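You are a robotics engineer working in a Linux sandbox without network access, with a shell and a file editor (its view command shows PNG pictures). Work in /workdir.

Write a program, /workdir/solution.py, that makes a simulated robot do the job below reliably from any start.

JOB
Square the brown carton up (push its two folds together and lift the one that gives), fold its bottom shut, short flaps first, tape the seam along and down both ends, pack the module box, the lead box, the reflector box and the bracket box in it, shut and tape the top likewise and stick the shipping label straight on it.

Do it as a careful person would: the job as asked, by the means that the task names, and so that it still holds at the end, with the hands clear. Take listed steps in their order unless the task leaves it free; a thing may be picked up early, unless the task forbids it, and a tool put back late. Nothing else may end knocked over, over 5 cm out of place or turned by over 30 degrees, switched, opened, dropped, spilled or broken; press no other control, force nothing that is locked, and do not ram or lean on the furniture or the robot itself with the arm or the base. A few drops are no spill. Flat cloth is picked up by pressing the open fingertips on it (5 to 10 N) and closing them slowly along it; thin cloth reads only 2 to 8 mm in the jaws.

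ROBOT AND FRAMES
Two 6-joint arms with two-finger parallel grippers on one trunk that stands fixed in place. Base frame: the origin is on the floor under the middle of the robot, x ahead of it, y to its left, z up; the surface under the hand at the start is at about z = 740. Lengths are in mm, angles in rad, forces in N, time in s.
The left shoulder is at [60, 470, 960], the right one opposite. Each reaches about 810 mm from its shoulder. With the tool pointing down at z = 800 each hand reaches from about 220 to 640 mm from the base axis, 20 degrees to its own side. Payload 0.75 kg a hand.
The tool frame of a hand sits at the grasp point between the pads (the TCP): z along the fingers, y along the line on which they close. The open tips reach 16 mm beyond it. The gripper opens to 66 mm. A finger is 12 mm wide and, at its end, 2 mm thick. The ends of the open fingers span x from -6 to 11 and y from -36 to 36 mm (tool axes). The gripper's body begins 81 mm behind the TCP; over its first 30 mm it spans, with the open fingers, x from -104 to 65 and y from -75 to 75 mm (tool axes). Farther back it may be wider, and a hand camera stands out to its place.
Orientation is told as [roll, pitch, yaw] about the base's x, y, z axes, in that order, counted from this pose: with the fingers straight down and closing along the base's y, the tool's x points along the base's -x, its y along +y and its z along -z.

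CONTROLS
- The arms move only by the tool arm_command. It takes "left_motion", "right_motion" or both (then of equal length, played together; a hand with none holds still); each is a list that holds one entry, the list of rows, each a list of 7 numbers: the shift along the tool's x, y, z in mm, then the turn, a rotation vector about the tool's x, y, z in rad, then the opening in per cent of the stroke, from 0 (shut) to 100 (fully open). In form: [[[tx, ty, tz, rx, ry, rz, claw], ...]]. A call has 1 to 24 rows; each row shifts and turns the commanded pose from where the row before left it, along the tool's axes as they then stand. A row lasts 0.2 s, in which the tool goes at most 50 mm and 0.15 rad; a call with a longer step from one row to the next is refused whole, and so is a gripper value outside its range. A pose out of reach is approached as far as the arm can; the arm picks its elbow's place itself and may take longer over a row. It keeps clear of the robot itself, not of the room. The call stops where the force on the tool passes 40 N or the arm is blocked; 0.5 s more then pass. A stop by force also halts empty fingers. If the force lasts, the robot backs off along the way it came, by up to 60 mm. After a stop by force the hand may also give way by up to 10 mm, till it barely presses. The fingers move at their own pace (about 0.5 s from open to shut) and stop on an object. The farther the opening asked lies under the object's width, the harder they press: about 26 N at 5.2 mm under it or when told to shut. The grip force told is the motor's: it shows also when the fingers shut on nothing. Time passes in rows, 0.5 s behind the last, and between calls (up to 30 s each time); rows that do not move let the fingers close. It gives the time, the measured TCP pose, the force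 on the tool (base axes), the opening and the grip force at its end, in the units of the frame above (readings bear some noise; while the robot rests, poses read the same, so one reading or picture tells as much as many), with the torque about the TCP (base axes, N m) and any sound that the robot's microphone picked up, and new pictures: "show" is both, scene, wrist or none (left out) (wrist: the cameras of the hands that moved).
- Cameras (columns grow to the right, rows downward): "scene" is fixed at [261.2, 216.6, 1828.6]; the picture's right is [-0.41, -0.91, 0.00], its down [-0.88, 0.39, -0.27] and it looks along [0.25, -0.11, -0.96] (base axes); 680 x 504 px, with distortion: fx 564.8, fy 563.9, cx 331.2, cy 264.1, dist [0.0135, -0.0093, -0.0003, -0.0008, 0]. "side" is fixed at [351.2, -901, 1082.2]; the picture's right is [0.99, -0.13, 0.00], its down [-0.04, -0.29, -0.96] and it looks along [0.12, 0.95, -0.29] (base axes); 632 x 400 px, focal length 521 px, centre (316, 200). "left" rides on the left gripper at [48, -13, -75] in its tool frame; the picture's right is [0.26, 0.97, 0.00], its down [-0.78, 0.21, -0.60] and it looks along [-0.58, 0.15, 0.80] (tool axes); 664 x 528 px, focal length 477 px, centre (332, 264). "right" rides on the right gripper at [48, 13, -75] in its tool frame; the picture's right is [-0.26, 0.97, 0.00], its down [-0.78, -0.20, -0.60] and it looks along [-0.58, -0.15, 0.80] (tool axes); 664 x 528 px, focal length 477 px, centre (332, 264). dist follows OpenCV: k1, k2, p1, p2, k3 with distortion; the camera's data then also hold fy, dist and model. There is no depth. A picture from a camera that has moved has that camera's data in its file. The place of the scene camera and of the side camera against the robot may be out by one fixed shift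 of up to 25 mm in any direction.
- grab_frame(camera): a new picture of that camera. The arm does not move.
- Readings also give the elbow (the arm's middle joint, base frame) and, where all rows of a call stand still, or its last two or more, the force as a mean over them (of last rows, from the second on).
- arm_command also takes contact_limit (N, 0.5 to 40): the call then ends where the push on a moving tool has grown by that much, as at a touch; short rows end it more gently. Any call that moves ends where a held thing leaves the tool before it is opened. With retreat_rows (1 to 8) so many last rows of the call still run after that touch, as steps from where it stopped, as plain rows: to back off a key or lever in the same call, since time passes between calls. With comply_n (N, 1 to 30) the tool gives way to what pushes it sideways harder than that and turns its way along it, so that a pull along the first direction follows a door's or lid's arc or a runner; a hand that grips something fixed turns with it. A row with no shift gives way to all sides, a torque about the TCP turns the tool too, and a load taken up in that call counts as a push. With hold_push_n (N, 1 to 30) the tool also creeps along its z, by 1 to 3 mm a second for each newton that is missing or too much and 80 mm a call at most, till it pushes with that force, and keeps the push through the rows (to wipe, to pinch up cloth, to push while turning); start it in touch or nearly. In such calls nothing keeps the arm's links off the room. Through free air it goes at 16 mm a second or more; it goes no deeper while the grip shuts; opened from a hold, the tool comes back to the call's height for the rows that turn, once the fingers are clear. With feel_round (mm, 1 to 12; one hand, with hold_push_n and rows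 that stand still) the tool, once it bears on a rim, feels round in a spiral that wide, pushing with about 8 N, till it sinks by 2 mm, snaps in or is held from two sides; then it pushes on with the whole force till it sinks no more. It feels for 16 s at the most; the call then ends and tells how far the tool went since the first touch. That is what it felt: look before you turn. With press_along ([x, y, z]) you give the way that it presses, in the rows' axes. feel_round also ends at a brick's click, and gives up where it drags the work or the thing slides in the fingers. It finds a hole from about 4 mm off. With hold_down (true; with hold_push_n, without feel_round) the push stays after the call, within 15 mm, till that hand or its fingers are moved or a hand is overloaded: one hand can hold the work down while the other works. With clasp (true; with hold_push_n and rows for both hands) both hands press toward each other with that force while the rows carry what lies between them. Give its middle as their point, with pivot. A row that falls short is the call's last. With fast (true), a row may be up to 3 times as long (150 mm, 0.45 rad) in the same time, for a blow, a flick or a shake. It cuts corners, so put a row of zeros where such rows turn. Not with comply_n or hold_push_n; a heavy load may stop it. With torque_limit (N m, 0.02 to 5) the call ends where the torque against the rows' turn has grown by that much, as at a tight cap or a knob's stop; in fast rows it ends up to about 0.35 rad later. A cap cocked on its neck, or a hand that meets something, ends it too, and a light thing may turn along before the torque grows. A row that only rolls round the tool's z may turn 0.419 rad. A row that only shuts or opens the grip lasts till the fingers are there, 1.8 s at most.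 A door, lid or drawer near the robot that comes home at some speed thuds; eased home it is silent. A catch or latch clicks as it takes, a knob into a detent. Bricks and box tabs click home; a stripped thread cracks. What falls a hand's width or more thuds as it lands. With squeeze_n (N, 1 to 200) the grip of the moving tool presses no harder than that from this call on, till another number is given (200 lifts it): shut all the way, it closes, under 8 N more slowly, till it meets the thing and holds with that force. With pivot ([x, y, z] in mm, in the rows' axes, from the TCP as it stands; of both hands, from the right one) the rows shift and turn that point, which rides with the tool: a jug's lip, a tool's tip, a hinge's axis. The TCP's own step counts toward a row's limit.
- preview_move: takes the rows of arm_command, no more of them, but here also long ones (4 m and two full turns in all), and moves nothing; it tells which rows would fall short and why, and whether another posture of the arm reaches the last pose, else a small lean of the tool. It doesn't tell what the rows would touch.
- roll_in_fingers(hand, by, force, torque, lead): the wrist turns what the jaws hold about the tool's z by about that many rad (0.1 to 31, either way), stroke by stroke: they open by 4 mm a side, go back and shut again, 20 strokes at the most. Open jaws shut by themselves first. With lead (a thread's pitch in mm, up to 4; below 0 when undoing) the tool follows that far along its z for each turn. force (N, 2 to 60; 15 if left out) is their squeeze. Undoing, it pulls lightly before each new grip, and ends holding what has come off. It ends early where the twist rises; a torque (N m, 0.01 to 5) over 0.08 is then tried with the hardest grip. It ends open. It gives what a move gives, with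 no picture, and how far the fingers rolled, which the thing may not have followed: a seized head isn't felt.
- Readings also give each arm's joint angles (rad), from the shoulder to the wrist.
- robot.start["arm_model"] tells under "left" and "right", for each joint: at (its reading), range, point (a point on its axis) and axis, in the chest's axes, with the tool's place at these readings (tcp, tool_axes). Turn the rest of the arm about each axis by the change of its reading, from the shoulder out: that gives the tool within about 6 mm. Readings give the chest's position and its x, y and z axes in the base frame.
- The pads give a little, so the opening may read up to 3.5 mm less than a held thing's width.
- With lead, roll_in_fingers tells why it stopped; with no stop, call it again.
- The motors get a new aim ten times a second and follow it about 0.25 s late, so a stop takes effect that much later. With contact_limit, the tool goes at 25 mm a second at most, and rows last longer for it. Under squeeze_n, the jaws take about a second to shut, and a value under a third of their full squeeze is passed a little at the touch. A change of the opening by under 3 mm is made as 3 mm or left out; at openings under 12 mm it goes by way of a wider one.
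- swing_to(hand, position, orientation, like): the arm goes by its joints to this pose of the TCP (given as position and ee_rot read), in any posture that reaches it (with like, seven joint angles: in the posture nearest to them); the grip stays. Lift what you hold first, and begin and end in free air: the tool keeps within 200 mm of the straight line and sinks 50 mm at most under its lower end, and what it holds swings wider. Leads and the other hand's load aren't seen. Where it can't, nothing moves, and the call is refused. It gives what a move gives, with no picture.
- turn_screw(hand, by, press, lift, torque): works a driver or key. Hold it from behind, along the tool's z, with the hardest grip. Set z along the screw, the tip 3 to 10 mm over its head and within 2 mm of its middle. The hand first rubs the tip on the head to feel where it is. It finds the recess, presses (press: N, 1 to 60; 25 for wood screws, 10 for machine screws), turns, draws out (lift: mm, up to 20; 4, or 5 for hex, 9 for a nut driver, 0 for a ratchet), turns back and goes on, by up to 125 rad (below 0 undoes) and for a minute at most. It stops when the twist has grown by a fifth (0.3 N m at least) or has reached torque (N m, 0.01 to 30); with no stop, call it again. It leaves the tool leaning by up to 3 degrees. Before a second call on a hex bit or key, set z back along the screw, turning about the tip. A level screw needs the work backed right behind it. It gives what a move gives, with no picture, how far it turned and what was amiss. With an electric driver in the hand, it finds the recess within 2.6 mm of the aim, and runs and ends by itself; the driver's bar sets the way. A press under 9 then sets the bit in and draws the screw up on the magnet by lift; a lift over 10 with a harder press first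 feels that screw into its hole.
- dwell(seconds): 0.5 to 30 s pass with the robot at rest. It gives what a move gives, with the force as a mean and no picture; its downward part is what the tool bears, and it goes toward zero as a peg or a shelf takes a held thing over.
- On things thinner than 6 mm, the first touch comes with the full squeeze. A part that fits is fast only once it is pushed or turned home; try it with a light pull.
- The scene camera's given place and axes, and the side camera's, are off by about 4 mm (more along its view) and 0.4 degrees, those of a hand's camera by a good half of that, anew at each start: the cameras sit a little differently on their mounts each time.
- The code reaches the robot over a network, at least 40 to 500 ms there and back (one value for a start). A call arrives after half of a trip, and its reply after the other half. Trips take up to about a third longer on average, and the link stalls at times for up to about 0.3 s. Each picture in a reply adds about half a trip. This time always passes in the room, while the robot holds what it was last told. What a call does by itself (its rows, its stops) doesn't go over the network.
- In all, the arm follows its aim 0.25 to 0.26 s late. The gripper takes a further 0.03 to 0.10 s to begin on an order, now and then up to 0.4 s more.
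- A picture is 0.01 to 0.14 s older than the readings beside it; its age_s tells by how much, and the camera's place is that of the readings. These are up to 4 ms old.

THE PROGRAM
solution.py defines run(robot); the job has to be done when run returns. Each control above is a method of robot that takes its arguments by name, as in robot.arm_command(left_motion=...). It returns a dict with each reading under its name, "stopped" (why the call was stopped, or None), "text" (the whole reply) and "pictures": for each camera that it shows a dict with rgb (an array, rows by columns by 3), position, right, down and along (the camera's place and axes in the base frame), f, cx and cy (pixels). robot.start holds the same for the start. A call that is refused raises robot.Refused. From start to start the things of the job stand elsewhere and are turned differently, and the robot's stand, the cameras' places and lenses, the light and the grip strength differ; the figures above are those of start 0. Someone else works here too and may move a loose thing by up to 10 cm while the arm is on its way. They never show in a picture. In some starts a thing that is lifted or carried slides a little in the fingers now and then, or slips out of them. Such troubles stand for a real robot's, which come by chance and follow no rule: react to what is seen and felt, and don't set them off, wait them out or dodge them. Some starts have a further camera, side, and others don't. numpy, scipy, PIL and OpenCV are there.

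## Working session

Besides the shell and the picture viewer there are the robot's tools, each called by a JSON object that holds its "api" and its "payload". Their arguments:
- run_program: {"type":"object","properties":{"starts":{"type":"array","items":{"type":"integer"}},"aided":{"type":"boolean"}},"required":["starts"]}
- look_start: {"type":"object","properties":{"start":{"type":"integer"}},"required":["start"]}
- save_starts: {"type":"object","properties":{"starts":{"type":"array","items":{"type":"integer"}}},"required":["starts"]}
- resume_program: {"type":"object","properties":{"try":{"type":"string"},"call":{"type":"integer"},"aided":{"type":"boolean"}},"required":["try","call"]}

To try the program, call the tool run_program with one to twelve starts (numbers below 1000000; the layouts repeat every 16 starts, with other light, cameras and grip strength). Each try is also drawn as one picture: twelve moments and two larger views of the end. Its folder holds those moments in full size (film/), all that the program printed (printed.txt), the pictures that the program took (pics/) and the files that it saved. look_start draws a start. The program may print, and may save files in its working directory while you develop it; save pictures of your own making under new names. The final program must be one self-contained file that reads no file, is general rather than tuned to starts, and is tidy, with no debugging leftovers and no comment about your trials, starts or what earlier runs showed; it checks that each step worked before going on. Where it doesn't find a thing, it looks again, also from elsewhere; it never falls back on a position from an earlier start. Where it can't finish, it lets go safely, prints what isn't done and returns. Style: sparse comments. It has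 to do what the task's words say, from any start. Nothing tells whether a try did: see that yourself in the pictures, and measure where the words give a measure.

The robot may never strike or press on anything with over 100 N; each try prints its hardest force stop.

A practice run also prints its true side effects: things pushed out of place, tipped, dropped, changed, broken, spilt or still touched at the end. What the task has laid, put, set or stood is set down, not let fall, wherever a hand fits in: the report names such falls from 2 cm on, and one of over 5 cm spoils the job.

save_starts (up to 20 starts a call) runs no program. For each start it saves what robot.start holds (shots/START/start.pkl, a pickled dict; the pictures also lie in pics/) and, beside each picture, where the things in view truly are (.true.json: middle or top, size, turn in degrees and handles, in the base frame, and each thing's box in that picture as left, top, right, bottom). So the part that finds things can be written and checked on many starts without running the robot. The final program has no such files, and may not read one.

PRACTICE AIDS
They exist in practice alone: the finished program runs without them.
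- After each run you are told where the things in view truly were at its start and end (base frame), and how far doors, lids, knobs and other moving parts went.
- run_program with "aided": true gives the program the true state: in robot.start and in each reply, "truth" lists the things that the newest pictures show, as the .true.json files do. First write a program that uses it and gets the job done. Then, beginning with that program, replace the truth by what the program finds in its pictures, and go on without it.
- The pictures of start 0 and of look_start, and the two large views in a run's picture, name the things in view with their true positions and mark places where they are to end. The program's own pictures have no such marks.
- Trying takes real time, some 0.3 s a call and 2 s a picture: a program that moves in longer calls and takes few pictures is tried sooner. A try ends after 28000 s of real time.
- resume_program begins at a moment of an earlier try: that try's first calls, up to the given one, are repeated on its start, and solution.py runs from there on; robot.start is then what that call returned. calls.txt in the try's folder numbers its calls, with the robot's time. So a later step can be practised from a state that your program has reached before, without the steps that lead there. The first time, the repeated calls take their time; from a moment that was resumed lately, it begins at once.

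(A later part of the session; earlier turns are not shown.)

View /workdir/runs/128_start147/film.png

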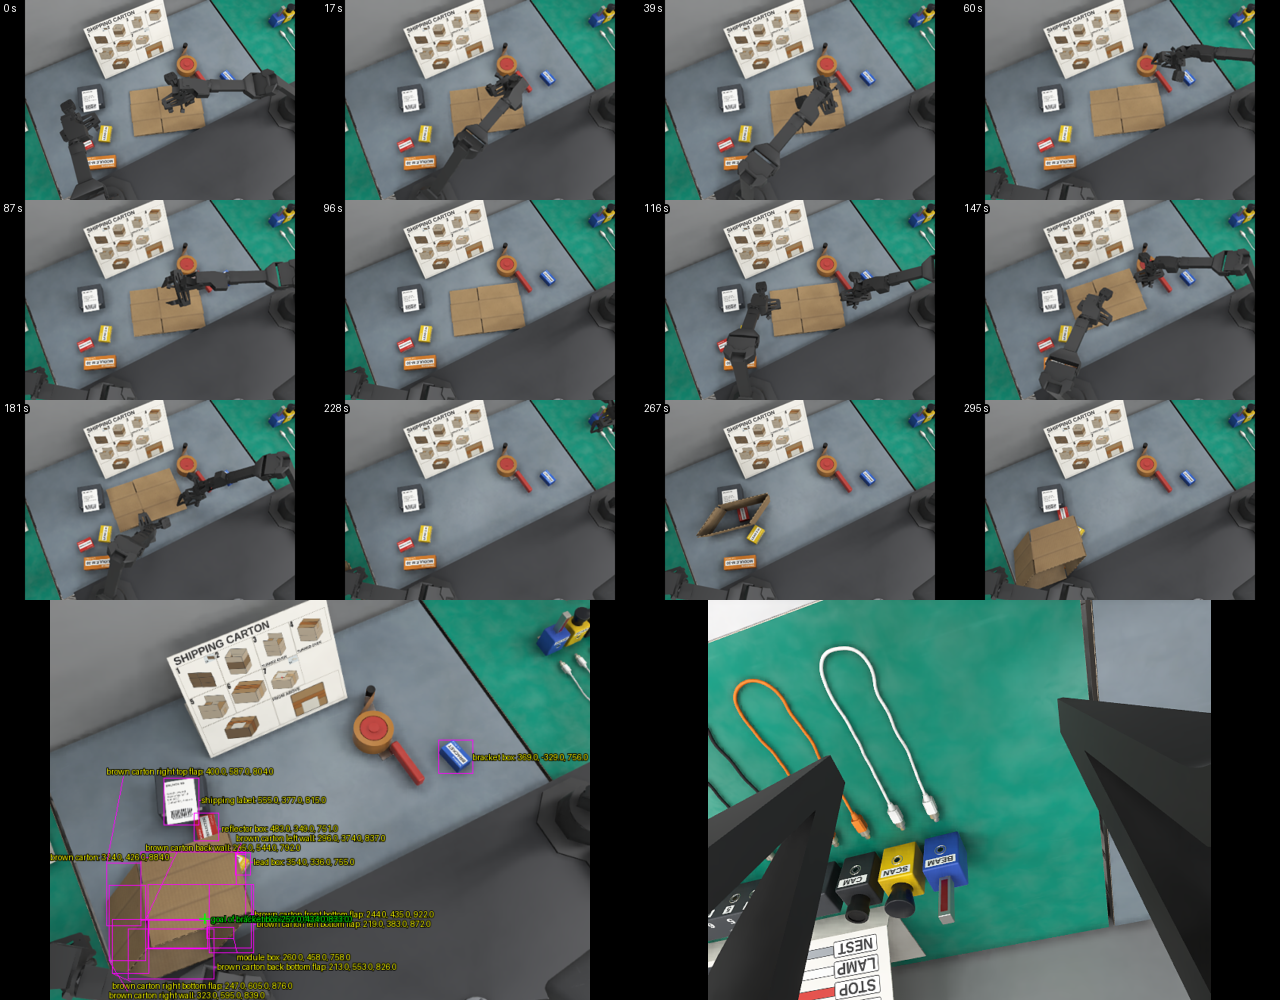

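```bash
cd /workdir && wc -l src/*.py && ls runs | tail -15
```

```text
   379 src/a_core.py
   280 src/b_room.py
   204 src/c_vision.py
   189 src/d_calib.py
   121 src/dev.py
   401 src/e_things.py
   184 src/e_zhandle.py
   360 src/f_square.py
   257 src/g_flaps.py
   143 src/g_zgun.py
   355 src/h_tape.py
   176 src/i_pack.py
   143 src/j_label.py
    68 src/k_run.py
  3260 total
127_start144
127_start145
127_start146
128_start147
128_start148
128_start149
128_start150
128_start151
128_start152
128_start153
128_start154
128_start155
128_start156
128_start157
128_start158
```

```bash
cd /workdir && cat src/f_square.py
```

```text
# ---------------------------------------------------------------- squaring up

PIN_Y = -15.0


def lower_finger(azimuth, tilt, up, opening):
    """Axes and lower fingertip of a leaning hand that has one finger above the other."""
    return tool_axes(lean(azimuth, tilt), up * EZ), vec(3, -up * max(opening / 2 + 1.3, 2.25), 16)


def held_at(frame, point, finger):
    return frame @ tip_at(point, *finger)


def tip_of(arm, frame, finger):
    return apply(inv(frame) @ arm.place(), finger[1])


def feel_table(rig, frame, spots):
    """The heights at which fingertips read when they rest on the table; spots: {arm: (x, y, finger)}."""
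    def light():
        return [arm for arm in spots if arm.force[2] < 17]

    for z, step in ((8, 12), (2, 3), (-0.5, 3), (-3, 3)):
        if light():
            rig.play({arm: line(arm.goal(), held_at(frame, (*spots[arm][:2], z), spots[arm][2]), step) for arm in light()})
    if light():
        rig.play({arm: [arm.goal()] * 2 for arm in light()}, loads={arm: [[(4 * EZ, spots[arm][2][1])]] * 2 for arm in spots})
    heights = [tip_of(arm, frame, spot[2])[2] for arm, spot in spots.items()]
    check(np.abs(heights).max() < 7.5, "a fingertip has not come down on the table")
    return heights


def right_fold(angle):
    return vec(0, -LENGTH / 2 - WIDTH * np.cos(rad(angle)), WIDTH * np.sin(rad(angle)))


def under_fold(x, angle):
    """Where a fingertip bears on the lower wall, just inside the right fold."""
    slope = rad(max(angle, 42))
    return np.maximum(right_fold(angle) + (x, 13 * np.cos(slope), -13 * np.sin(slope)), (-np.inf, -np.inf, 0))


def plan_fold_grip(job, arm, frames):
    y = LENGTH / 2 if arm.side > 0 else right_fold(job.carton.angle)[1]
    options = []
    for x in (-30, -60, 0, 30, -90):
        for tilt in (14, 5, 24):
            for up in (1, -1):
                finger = lower_finger(-90 * arm.side, tilt, up, 0)
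                spots = [(frames[0], 14, 70), *((F, 12, 0) for F in frames), (frames[-1], 10, 70)]
                poses = [held_at(F, (x, y + arm.side * out, z), finger) for F, out, z in spots]
                options.append((abs(x + 30) / 60 + abs(tilt - 14) / 30, poses[:2] + through(poses[1:-1]) + poses[-1:], (x, y, finger)))
    return rate(arm, options, SHUT_HAND, job.solids(), 14)


def plan_pin(job, F):
    options = []
    for azimuth in (0, -10):
        for up in (1, -1):
            steep, flat = (lower_finger(azimuth, tilt, up, 0) for tilt in (30, 47))
            poses = [held_at(F, (x, PIN_Y, z), finger) for x, z, finger in
                     ((-138, 50, steep), (-138, 0, steep), (-123, 4, flat), (-140, 20, flat))]
            options.append((-azimuth / 10 - up / 4, poses, (steep, flat)))
    return rate(job.rig.left, options, SHUT_HAND, job.solids(), 10)


def plan_lift(job, F):
    options = []
    for x in (-105, -85):
        for azimuth in (90, 75, 60):
            for tilt in (42, 36):
                for up in (1, -1):
                    finger = lower_finger(azimuth, tilt, up, STROKE)
                    spots = [(x, -268, 70), (x, -268, 0)] + [under_fold(x, a) for a in (2, 20, 45, 70, 90, 112)]
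                    cost = (x + 105) / 30 + (90 - azimuth) / 40 + (42 - tilt) / 12 - up / 10
                    options.append((cost, [held_at(F, spot, finger) for spot in spots], (x, finger)))
    return rate(job.rig.right, options, OPEN_HAND, job.solids(), 14)


def plan_stand(job, lying):
    """A hand's way from the pinch on the upper flap till the carton stands on its top flaps."""
    F = lying.place
    standing = lying.but(place=planar(max(420, job.edge + 110), F[1, 3] - 40, rad(-91)), lying=False)
    first, last = (carton.frame() @ pose((0, 0, RIM_X + z)) for carton, z in ((lying, 0), (standing, 2)))
    way = [shifted(blend(first, last, t), (20 * np.sin(np.pi * t) ** 0.5 + 45 * np.sin(np.pi * t)) * EZ)
           for t in np.linspace(0, 1, 13)[2:-1]] + [last]
    rim = apply(lying.flap(0, 0), (0, 0, FLAP - 20))
    check(room([pose()], standing.bulk().points(), job.solids()) > 5, "there is no room to stand the carton up")

    def plan(arm):
        options = []
        for azimuth in (30, 20, 40, 10, 0):
            for shift in (20, 50, -10):
                for up in (1, -1):
                    pinch = pose(rim + arm.side * shift * F[:3, 1], F[:3, :3] @ tool_axes(lean(-arm.side * azimuth, 90), up * EZ))
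                    pitched = nudged(pinch, np.r_[0, 0, 0, F[:3, 1] * rad(12)])
                    poses = [pitched @ pose((0, 0, -50)), pitched] + [T @ inv(first) @ pinch for T in way]
                    poses.append(poses[-1] @ pose((0, 0, -50)))
                    options.append((abs(azimuth - 30) / 40 + abs(shift - 20) / 60, poses, poses))
        cost, poses, posture = rate(arm, options, OPEN_HAND, job.solids() + [TOP])
        return cost, (cost, arm, standing, poses, posture)

    return cheapest(plan, [(0, job.rig.left), (0.3, job.rig.right)])


def plan_flat_place(job):
    """Where the flat carton has to lie for both hands to open it and stand it up."""
    here = job.carton.place
    rim = inv(here) @ job.carton.bulk().T
    points = apply(rim, block(*[(-half, half) for half in job.carton.bulk().size / 2], 18))
    least = min(8.0, room([here], points, job.solids()) - 2)
    candidates = [(0.0, [here])] if 455 < here[0, 3] < 490 and abs(heading(here)) < rad(8) else []
    for x, y, yaw in product((468, 462, 478), here[1, 3] + np.arange(-90, 91, 15), (0, 6, -6, -11)):
        F = planar(x, y, rad(yaw))
        spare = room([F], points, job.solids())
        for way in ([here, F], [here, planar(here[0, 3], y, heading(here)), F]):
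            if spare > least and room(through(way, 15, 0.05), points, job.solids()) > least:
                candidates.append((0.1 * len(way) + abs(x - 468) / 30 + abs(y - 60) / 200 + abs(yaw) / 10
                                   + 2 * max(0, 1 - spare / 30) ** 2, way))
                break

    def plan(way):
        F = way[-1]
        cost = plan_pin(job, F)[0] + plan_lift(job, F)[0] + plan_stand(job, job.carton.but(place=F, angle=46))[0] / 2
        grips = [plan_fold_grip(job, arm, way) for arm in job.rig.arms if way[1:]]
        cost += sum(grip[0] for grip in grips) / 2
        return cost, (cost, way, [grip[1:] for grip in grips])

    return cheapest(plan, candidates)


def slide_flat(job):
    """Takes the flat carton between the fingertips by its two folds and slides it to where it is opened."""
    rig = job.rig
    _, way, plans = with_room(job, plan_flat_place, 2.0)
    if not plans:
        return
    here, target = way[0], way[-1]
    grips = {arm: grip for arm, (grip, _) in zip(rig.arms, plans)}
    for arm, (_, posture) in zip(rig.arms, plans):
        job.go(arm, posture, 0)
    job.glance()
    heights = feel_table(rig, here, {arm: (x, y + 14 * arm.side, finger) for arm, (x, y, finger) in grips.items()})

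    def both(F, out, up):
        return {arm: held_at(F, (x, y + arm.side * out, z + up), finger)
                for (arm, (x, y, finger)), z in zip(grips.items(), heights)}

    def go(F, out, up, step):
        rig.play({arm: line(arm.goal(), T, step) for arm, T in both(F, out, up).items()})

    go(here, 14, 1, 3)
    go(here, -2, 1, 3)
    out = max(-2.0, (rig.left.miss() - rig.right.miss()) @ here[:3, 1] / 2 - 6)
    go(here, out, 1, 3)
    job.carton.place = target
    rig.play({arm: [both(F, out, 1)[arm] for F in through(way, 6, 0.025)] for arm in rig.arms})
    go(target, 10, 1, 4)
    go(target, 10, 70, 15)


def pin_flap(rig, F, finger, table):
    """Presses the left fingertips on the strip of the lower flap that stands out under the upper one."""
    arm = rig.left
    for x in (-123.5, -122, -125, -120.5):
        rig.move(arm, held_at(F, (-138, PIN_Y, table + 8), finger), held_at(F, (-135, PIN_Y, table + 6), finger), step=4)
        rig.settle(arm, within=0.8)
        rig.move(arm, held_at(F, (x - 1.5, PIN_Y, table + 5.5), finger), step=2)
        rig.move(arm, held_at(F, (x, PIN_Y, table + 2), finger), step=1.5)
        arm.load = [(14 * EZ, finger[1])]
        rig.play({arm: [arm.goal()] * 2})
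        if 1.3 < tip_of(arm, F, finger)[2] - table < 5.2:
            return x
        arm.load = []
        rig.move(arm, shifted(arm.goal(), 12 * EZ), step=4)
    raise Failed("the fingertips do not get onto the lower flap")


def lift_fold(job):
    """Holds the lower wall down, lifts the right fold and pushes it toward the left one till the creases give."""
    rig = job.rig
    left, right = rig.arms
    seen = job.sight_carton(job.overlook(left, apply(job.carton.place, (-60, -50, 0))), [job.carton])
    check(seen and apart(seen.place, job.carton.place)[0] < 25, "the flat carton is not where it was slid")
    job.carton, F = seen, seen.place
    _, (steep, flat), pin_posture = plan_pin(job, F)
    _, (x, finger), lift_posture = plan_lift(job, F)
    job.go(left, pin_posture, 0)
    job.go(right, lift_posture, STROKE)
    job.glance()
    pin_table, table = feel_table(rig, F, {left: (-138, PIN_Y, steep), right: (x, -268, finger)})
    pinned = pin_flap(rig, F, steep, pin_table)

    def lift(*angles):
        rig.play({right: [held_at(F, under_fold(x, a) + (0, np.interp(a, (12, 40), (-short, 0)), table), finger) for a in angles]})

    def leave(angles):
        if len(angles):
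            lift(*angles)
        rig.move(right, shifted(right.goal(), F[:3, :3] @ (0, -45, 0)), shifted(right.goal(), F[:3, :3] @ (0, -60, 90)), step=15)

    def unpin():
        left.load = []
        rig.move(left, shifted(left.goal(), 8 * EZ), step=4)
        rig.move(left, *(shifted(left.goal(), F[:3, :3] @ d) for d in ((-15, 0, 6), (-28, 0, 30), (-28, 0, 120))), step=12)

    table += 0.5
    rig.move(right, held_at(F, (x, -267, table + 1), finger), step=2)
    # The finger creeps under the fold till it is wedged; if it is held up sooner, it drags on the table.
    for short in range(15, -1, -1):
        lift(2)
        if np.linalg.norm(right.force) > 20:
            if short < 9:
                break
            table += 0.8
    lift(*range(3, 13))
    left.load = [(11 * EZ, steep[1])]
    rig.move(left, held_at(F, (pinned + 1, PIN_Y, pin_table + 2), flat), step=2, turn=0.03)
    lift(*range(13, 25))
    seen = job.sight_carton(rig.look(right), [job.carton.but(angle=22.0)], ("angle",), wide=False)
    if not (seen and seen.angle > 17 and np.all(np.abs(apply(inv(F), seen.place[:3, 3])) < (14, 8, 1))):
        lift(*range(22, 1, -2))
        rig.move(right, held_at(F, (x, -268, table + 2), finger), held_at(F, (x, -268, 70), finger), step=8)
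        unpin()
        raise Failed("the fold has not given")
    job.carton.angle = 46.0
    lift(*range(26, 113, 3), *range(106, 62, -6))
    unpin()
    leave(range(60, 35, -5))


def open_flat(job):
    job.survey(job.carton, job.carton.but(angle=2.0), job.carton.but(angle=40.0), free=("angle",))
    if job.carton.angle < 35:
        if job.carton.angle < 4:
            job.survey(job.carton.but(angle=2.0))
        slide_flat(job)
        lift_fold(job)
        job.survey(free=("angle",))
        check(job.carton.angle > 35, "the carton has fallen flat again")


def stand_up(job):
    """Pinches the upper flap and stands the carton on its top flaps."""
    rig = job.rig
    if job.carton.lying:
        _, arm, standing, poses, posture = with_room(job, lambda job: plan_stand(job, job.carton))
        expected = [standing.but(angle=57.0), job.carton]
        job.go(arm, posture, STROKE)
        job.glance()
        rig.move(arm, poses[1], step=15)
        try:
            check(rig.grip(arm, 0) < 12, "the fingers have not met the flap")
            rig.move(arm, *poses[2:-1], step=15, turn=0.08)
            job.carton = expected[0]
        finally:
            rig.grip(arm, 50)
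            rig.move(arm, arm.goal() @ pose((0, 0, -50)))
            job.survey(*expected, free=("angle",))
    check(not job.carton.lying, "the carton does not stand")


def diagonal_of(angle):
    """The azimuth of the diagonal through the folds, against the seam."""
    return azimuth_of(Carton(None, angle=angle).corner(0))


def squeezed(carton, goal, angle, t):
    """The carton at this angle and a share t of its way to the goal, led by its two folds."""
    middle = carton.place[:2, 3]
    diagonal = (np.degrees(heading(carton.place)) + diagonal_of(carton.angle)) % 180
    yaw = diagonal + t * (103 - diagonal) - diagonal_of(angle)
    return carton.but(place=planar(*(middle + t * (goal - middle)), rad(yaw)), angle=angle)


def round_fold(arm, carton, out, opening, tilt, roll):
    """Open fingers astride the fold on this arm's side."""
    half, inward = rad(carton.angle / 2), 180 + carton.angle / 2
    depth = opening / 2 / np.tan(half) - CARD_THICK / np.sin(half) - 2.5 - out
    point = carton.corner(0) + depth * lean(inward, 90) + 160 * EZ
    return carton.place @ pose(R=rot_z(np.pi * (arm.side < 0))) @ tip_at(point, stance(inward, tilt, roll))


def snug(angle):
    """Fingers set wide would wedge a sharp fold shut."""
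    return np.clip(4 * round(6 * np.tan(rad(angle / 2))), 16 if angle > 46 else 12, 40)


def plan_squeeze(job, far):
    """The open tube is too limp to be turned by its walls, so the squeeze also takes it to where its flaps are folded."""
    carton = job.carton

    def plan(goal):
        way = [squeezed(carton, goal, angle, t) for t, angle in [*np.linspace((0, carton.angle), (1, far), 6), (1, 90.0)]]
        check(sweep_room(job, way[1:]) > min(5.0, sweep_room(job, way[:1]) - 2), "there is no room to square the carton")
        plan_flaps(job, way[-1], SHORT)
        keys = list(zip(way, [36, 0, 0, 0, 0, 0, 45]))
        rated = {arm: rate(arm, [(abs(tilt - 65) / 20 + (roll == 0) / 4,
                                  [round_fold(arm, now, out, snug(now.angle), tilt, roll) for now, out in keys], (tilt, roll))
                                 for tilt in (65, 55) for roll in (180, 0)], OPEN_HAND, job.solids()) for arm in job.rig.arms}
        cost = sum(cost for cost, _, _ in rated.values()) / 4
        return cost, (cost, goal, rated)

    return cheapest(plan, [(abs(y - carton.place[1, 3]) / 150 + max(0, abs(y - 40) - 50) / 50 + abs(dx) / 50, vec(max(400, job.edge + 100) + dx, y))
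                           for y in range(-60, 121, 15) for dx in (0, -20, 20)])


def squeeze(job, far):
    """Takes the standing carton's two folds between open fingers and pushes them together to this angle.
    Lets go if the carton is not seen to open with them."""
    def follow(steps, openings=None):
        ways = {arm: [round_fold(arm, squeezed(carton, goal, angle, t), out, opening, *hold) for angle, t, out, opening in steps]
                for arm, (_, hold, _) in plans.items()}
        try:
            rig.play(ways, dict.fromkeys(rig.arms, openings or [step[-1] for step in steps]))
        except Failed as stop:
            # A fold that widens comes loose in the fingers.
            check("left the tool" in str(stop), stop)

    _, goal, plans = with_room(job, lambda job: plan_squeeze(job, far))
    rig, carton, first = job.rig, job.carton, job.carton.angle
    for arm, (_, _, posture) in plans.items():
        job.go(arm, posture, 44)
    job.glance()
    narrow, slack = snug(first), 4 if first > 46 else 1
    follow([(first, 0, out, narrow) for out in (28, 21, 14, 8, *[slack] * 4, 0)], [44] * 5 + [narrow] * 4)
    pushing = [(angle, t, 0, snug(angle)) for t, angle in np.linspace((0, first), (1, far), 22)[1:]]
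    for k in range(3, len(pushing) + 1, 3):
        follow(pushing[k - 3:k])
        angle, t, *_ = pushing[k - 1]
        job.carton = squeezed(carton, goal, angle, t)
        seen = k in (6, 12) and job.sight_carton(rig.look(), [job.carton, job.carton.but(angle=first)], ("angle",))
        if seen and seen.angle < angle - 18:
            job.carton = seen
            return follow([pushing[k - 1]] * 3 + [(first, t, out, narrow) for out in (0, 20, 36)], [50] * 6)
    job.carton = squeezed(carton, goal, 90.0, 1)
    follow([(angle, 1, 0, 40) for angle in (far, *np.arange(far, 80, -4))] + [(82, 1, 20, 40), (82, 1, 45, 40)])


def ready_to_fold(job):
    try:
        return 87.5 < job.carton.angle < 96 and plan_flaps(job, job.carton, SHORT)
    except Failed:
        return False


def make_square(job):
    """Over-bends the creases, further each time, till the carton stays square."""
    far = 126.5
    job.survey(job.carton, job.carton.but(angle=60.0), free=("angle",))
    for _ in range(4):
        if ready_to_fold(job):
            return
        squeeze(job, far if job.carton.angle < 87.5 else 110.0)
        job.survey(job.carton, job.carton.but(angle=50.0), free=("angle",))
        far = min(134.0, far + 0.6 * (90 - job.carton.angle) * (job.carton.angle > 70))
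    check(abs(job.carton.angle - 90) < 8, "the carton does not stay square")
```

```bash
cd /workdir && cut -c1-260 runs/128_start147/log.txt | sed -n 1,120p
```

```text
== ck_00_calibrate: call 55 t 93 cpu 5
  survey [57] [390. 115.] az -19 lying th 2 short 0 long 0 | true [([389.0, 115.0, 742.0], -110.0, 0)] tape gun [ 492.  -170.7    4. ] label [554.3 375.3 -16.4] module box [261.1 456.2  68.1] lead box [382.1 379.7 -32. ] reflector box [376.8 487.5  88.8] brack
== ck_01_take_stock: call 57 t 93 cpu 6
  survey [58] [390. 114.] az -19 lying th 0 short 0 long 0 | true [([389.0, 115.0, 742.0], -110.0, 0)]
  survey [59] [390. 115.] az -19 lying th 2 short 0 long 0 | true [([389.0, 115.0, 742.0], -110.0, 0)]
  glance [68] | true [364.  44. 747.] az 70 axis [ 94 -34   0] th 2 
  glance [89] | true [461. 117. 747.] az 83 axis [ 99 -12   0] th 2 
   lift [-3.1 -5.3  4.3] [-0.  -0.3  1.1] L [-0.6 -1.9  0.9]
   lift [-5.  -6.   3.7] [-0.4 -0.3 -0.1] L [-0.6 -2.   1. ]
   lift [-4.7 -5.9  4.6] [ 0.  -0.4  0.2] L [-0.5 -2.   1. ]
   lift [-4.4 -6.1  4.8] [ 0.3 -0.7 -0.4] L [-0.5 -2.   1. ]
   lift [-4.4 -6.7  3.6] [-0.1 -0.4 -0.1] L [-0.5 -2.   1. ]
   lift [-5.1 -6.5  3.6] [ 0.3 -0.7  0.3] L [-0.5 -2.1  1. ]
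   lift [-3.9 -7.5  3.9] [-0.1 -0.   0.6] L [-0.4 -2.1  1. ]
   lift [-5.1 -6.1  2.8] [ 0.4 -0.1  0.7] L [-0.4 -2.1  1. ]
   lift [-3.9 -6.9  3.8] [ 0.1 -0.3  0.4] L [-0.3 -2.2  1. ]
   lift [-4.6 -8.5  4.7] [ 0.4 -0.1 -0.3] L [-0.2 -2.2  1. ]
   lift [-5.1 -9.8  7.2] [ 0.6 -0.7 -0.4] L [-0.2 -2.2  1. ]
   lift [ -5.3 -10.3   5.8] [ 0.5 -1.6 -0.3] L [-0.2 -2.2  1. ]
   lift [ -6.9 -13.2   8.4] [ 0.4 -2.4 -0.3] L [-0.1 -2.2  0.9]
   lift [ -9.6 -15.3   9.6] [ 0.6 -2.7 -0.3] L [-0.1 -2.1  0.9]
   lift [ 0.2 -4.2 -5.7] [ 0.6 -2.8 -5. ] L [-0.1 -2.2  1. ]
   lift [-1.5 -3.5 -6.2] [ 0.4 -1.8 -6.1] L [-0.5 -1.6  0.8]
   lift [ 6.4  9.3 -2.7] [-0.5  0.5 -1.8] L [-0.6 -1.6  0.2]
   #122 arm_command: left hand out of reach, approached as far as the arm can: row 5 (row 5: the arm would meet the robot's body; short by 3.0 mm and 0.0 rad)
   lift [ 5.8  8.6 -3.4] [-0.7 -0.9 -0.9] L [  0.8   2.6 -93.9]
open flat: the carton is not as it should be
    misses left [-1.   0.5  3.8] F [1.8, 1.6, -0.9] w 66.0 right [0.4 0.1 0.1] F [5.1, -5.3, 3.3] w 66.0
   #156 swing_to: stopped (left hand): the force on the tool passed its limit at 45 N (the readings are from after the stop); the commanded pose is now the measured one | STOPPED stopped (left hand): the force on the t
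open flat: stopped (left hand): the force on the tool passed its limit at 45 N (the readings are from after the stop); the commanded pose is now the measured one
    misses left [0. 0. 0.] F [-2.6, 1.6, -3.1] w 66.0 right [-1.9  1.6 -0.6] F [-0.3, -0.5, 0.2] w 66.0
  survey [160] [321. 543.] az -8 lying th 41 short 0 long 0 | true [310. 485. 838.] az 83 axis [ 90 -10 -42] th 41 bb=-6 bt=2
== ck_02_open_flat: call 160 t 283 cpu 25
stand up: there is no room
    misses left [ 0.2  0.4 -0.4] F [0.8, 0.2, -4.8] w 66.0 right [-1.9  1.7 -0.7] F [0.6, -1.2, 0.4] w 66.0
stand up: there is no room
    misses left [ 0.2  0.4 -0.4] F [0.8, 0.2, -4.8] w 66.0 right [-1.9  1.7 -0.7] F [0.6, -1.2, 0.4] w 66.0
stand up: there is no room
    misses left [ 0.2  0.4 -0.4] F [0.8, 0.2, -4.8] w 66.0 right [-1.9  1.7 -0.7] F [0.6, -1.2, 0.4] w 66.0
stand up: there is no room
    misses left [ 0.2  0.4 -0.4] F [0.8, 0.2, -4.8] w 66.0 right [-1.9  1.7 -0.7] F [0.6, -1.2, 0.4] w 66.0
GAVE UP Failed('there is no room') ['stand_up:1887', 'with_room:1632', 'cheapest:531', 'cheapest:524', 'trial:1621', 'plan_aside:1591', 'cheapest:531']
== ck_failed: call 160 t 283 cpu 26
end [162] | true [310. 485. 838.] az 83 axis [ 90 -10 -42] th 41 bb=-6 bt=2
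```

```bash
cd /workdir && sed -n 108,160p runs/128_start147/calls.txt | cut -c1-330; ls runs/128_start147/film runs/128_start147/pics | tail -70
```

```text
108 181.4 s arm_command
109 182.6 s arm_command
110 183.8 s arm_command
111 184.9 s arm_command
112 186.1 s arm_command
113 187.2 s arm_command
114 188.3 s arm_command
115 191.3 s arm_command
116 194.2 s arm_command
117 197.6 s arm_command
118 198.0 s grab_frame
119 203.2 s arm_command
120 207.7 s arm_command
121 209.1 s arm_command
122 211.1 s arm_command
123 213.0 s arm_command
124 215.9 s arm_command
125 217.9 s swing_to
126 219.6 s swing_to
127 221.4 s swing_to
128 223.1 s swing_to
129 224.8 s swing_to
130 226.6 s swing_to
131 228.4 s swing_to
132 230.2 s swing_to
133 230.7 s grab_frame
134 234.2 s arm_command
135 236.3 s swing_to
136 238.3 s swing_to
137 240.3 s swing_to
138 241.7 s dwell
139 242.1 s grab_frame
140 245.6 s swing_to
141 247.6 s swing_to
142 249.6 s swing_to
143 251.3 s swing_to
144 253.1 s swing_to
145 254.8 s swing_to
146 256.4 s swing_to
147 257.9 s dwell
148 258.3 s grab_frame
149 261.5 s swing_to
150 263.4 s swing_to
151 265.2 s swing_to
152 266.9 s swing_to
153 267.4 s grab_frame
154 273.3 s swing_to
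155 275.2 s swing_to
156 277.2 s swing_to
157 279.1 s swing_to
158 281.1 s swing_to
159 283.0 s swing_to
160 283.4 s grab_frame
000_side.json
000_side.png
004_scene.json
004_scene.png
008_left.json
008_left.png
011_left.json
011_left.png
016_left.json
016_left.png
019_left.json
019_left.png
023_left.json
023_left.png
027_left.json
027_left.png
031_left.json
031_left.png
034_left.json
034_left.png
037_scene.json
037_scene.png
041_right.json
041_right.png
044_right.json
044_right.png
048_right.json
048_right.png
052_right.json
052_right.png
056_right.json
056_right.png
059_right.json
059_right.png
063_right.json
063_right.png
067_right.json
067_right.png
070_scene.json
070_scene.png
071_scene.json
071_scene.png
072_scene.json
072_scene.png
073_scene.json
073_scene.png
074_scene.json
074_scene.png
085_scene.json
085_scene.png
104_left.json
104_left.png
110_scene.json
110_scene.png
143_right.json
143_right.png
161_scene.json
161_scene.png
167_left.json
167_left.png
177_right.json
177_right.png
183_scene.json
183_scene.png
191_scene.json
191_scene.png
192_scene.json
192_scene.png
193_side.json
193_side.png
```

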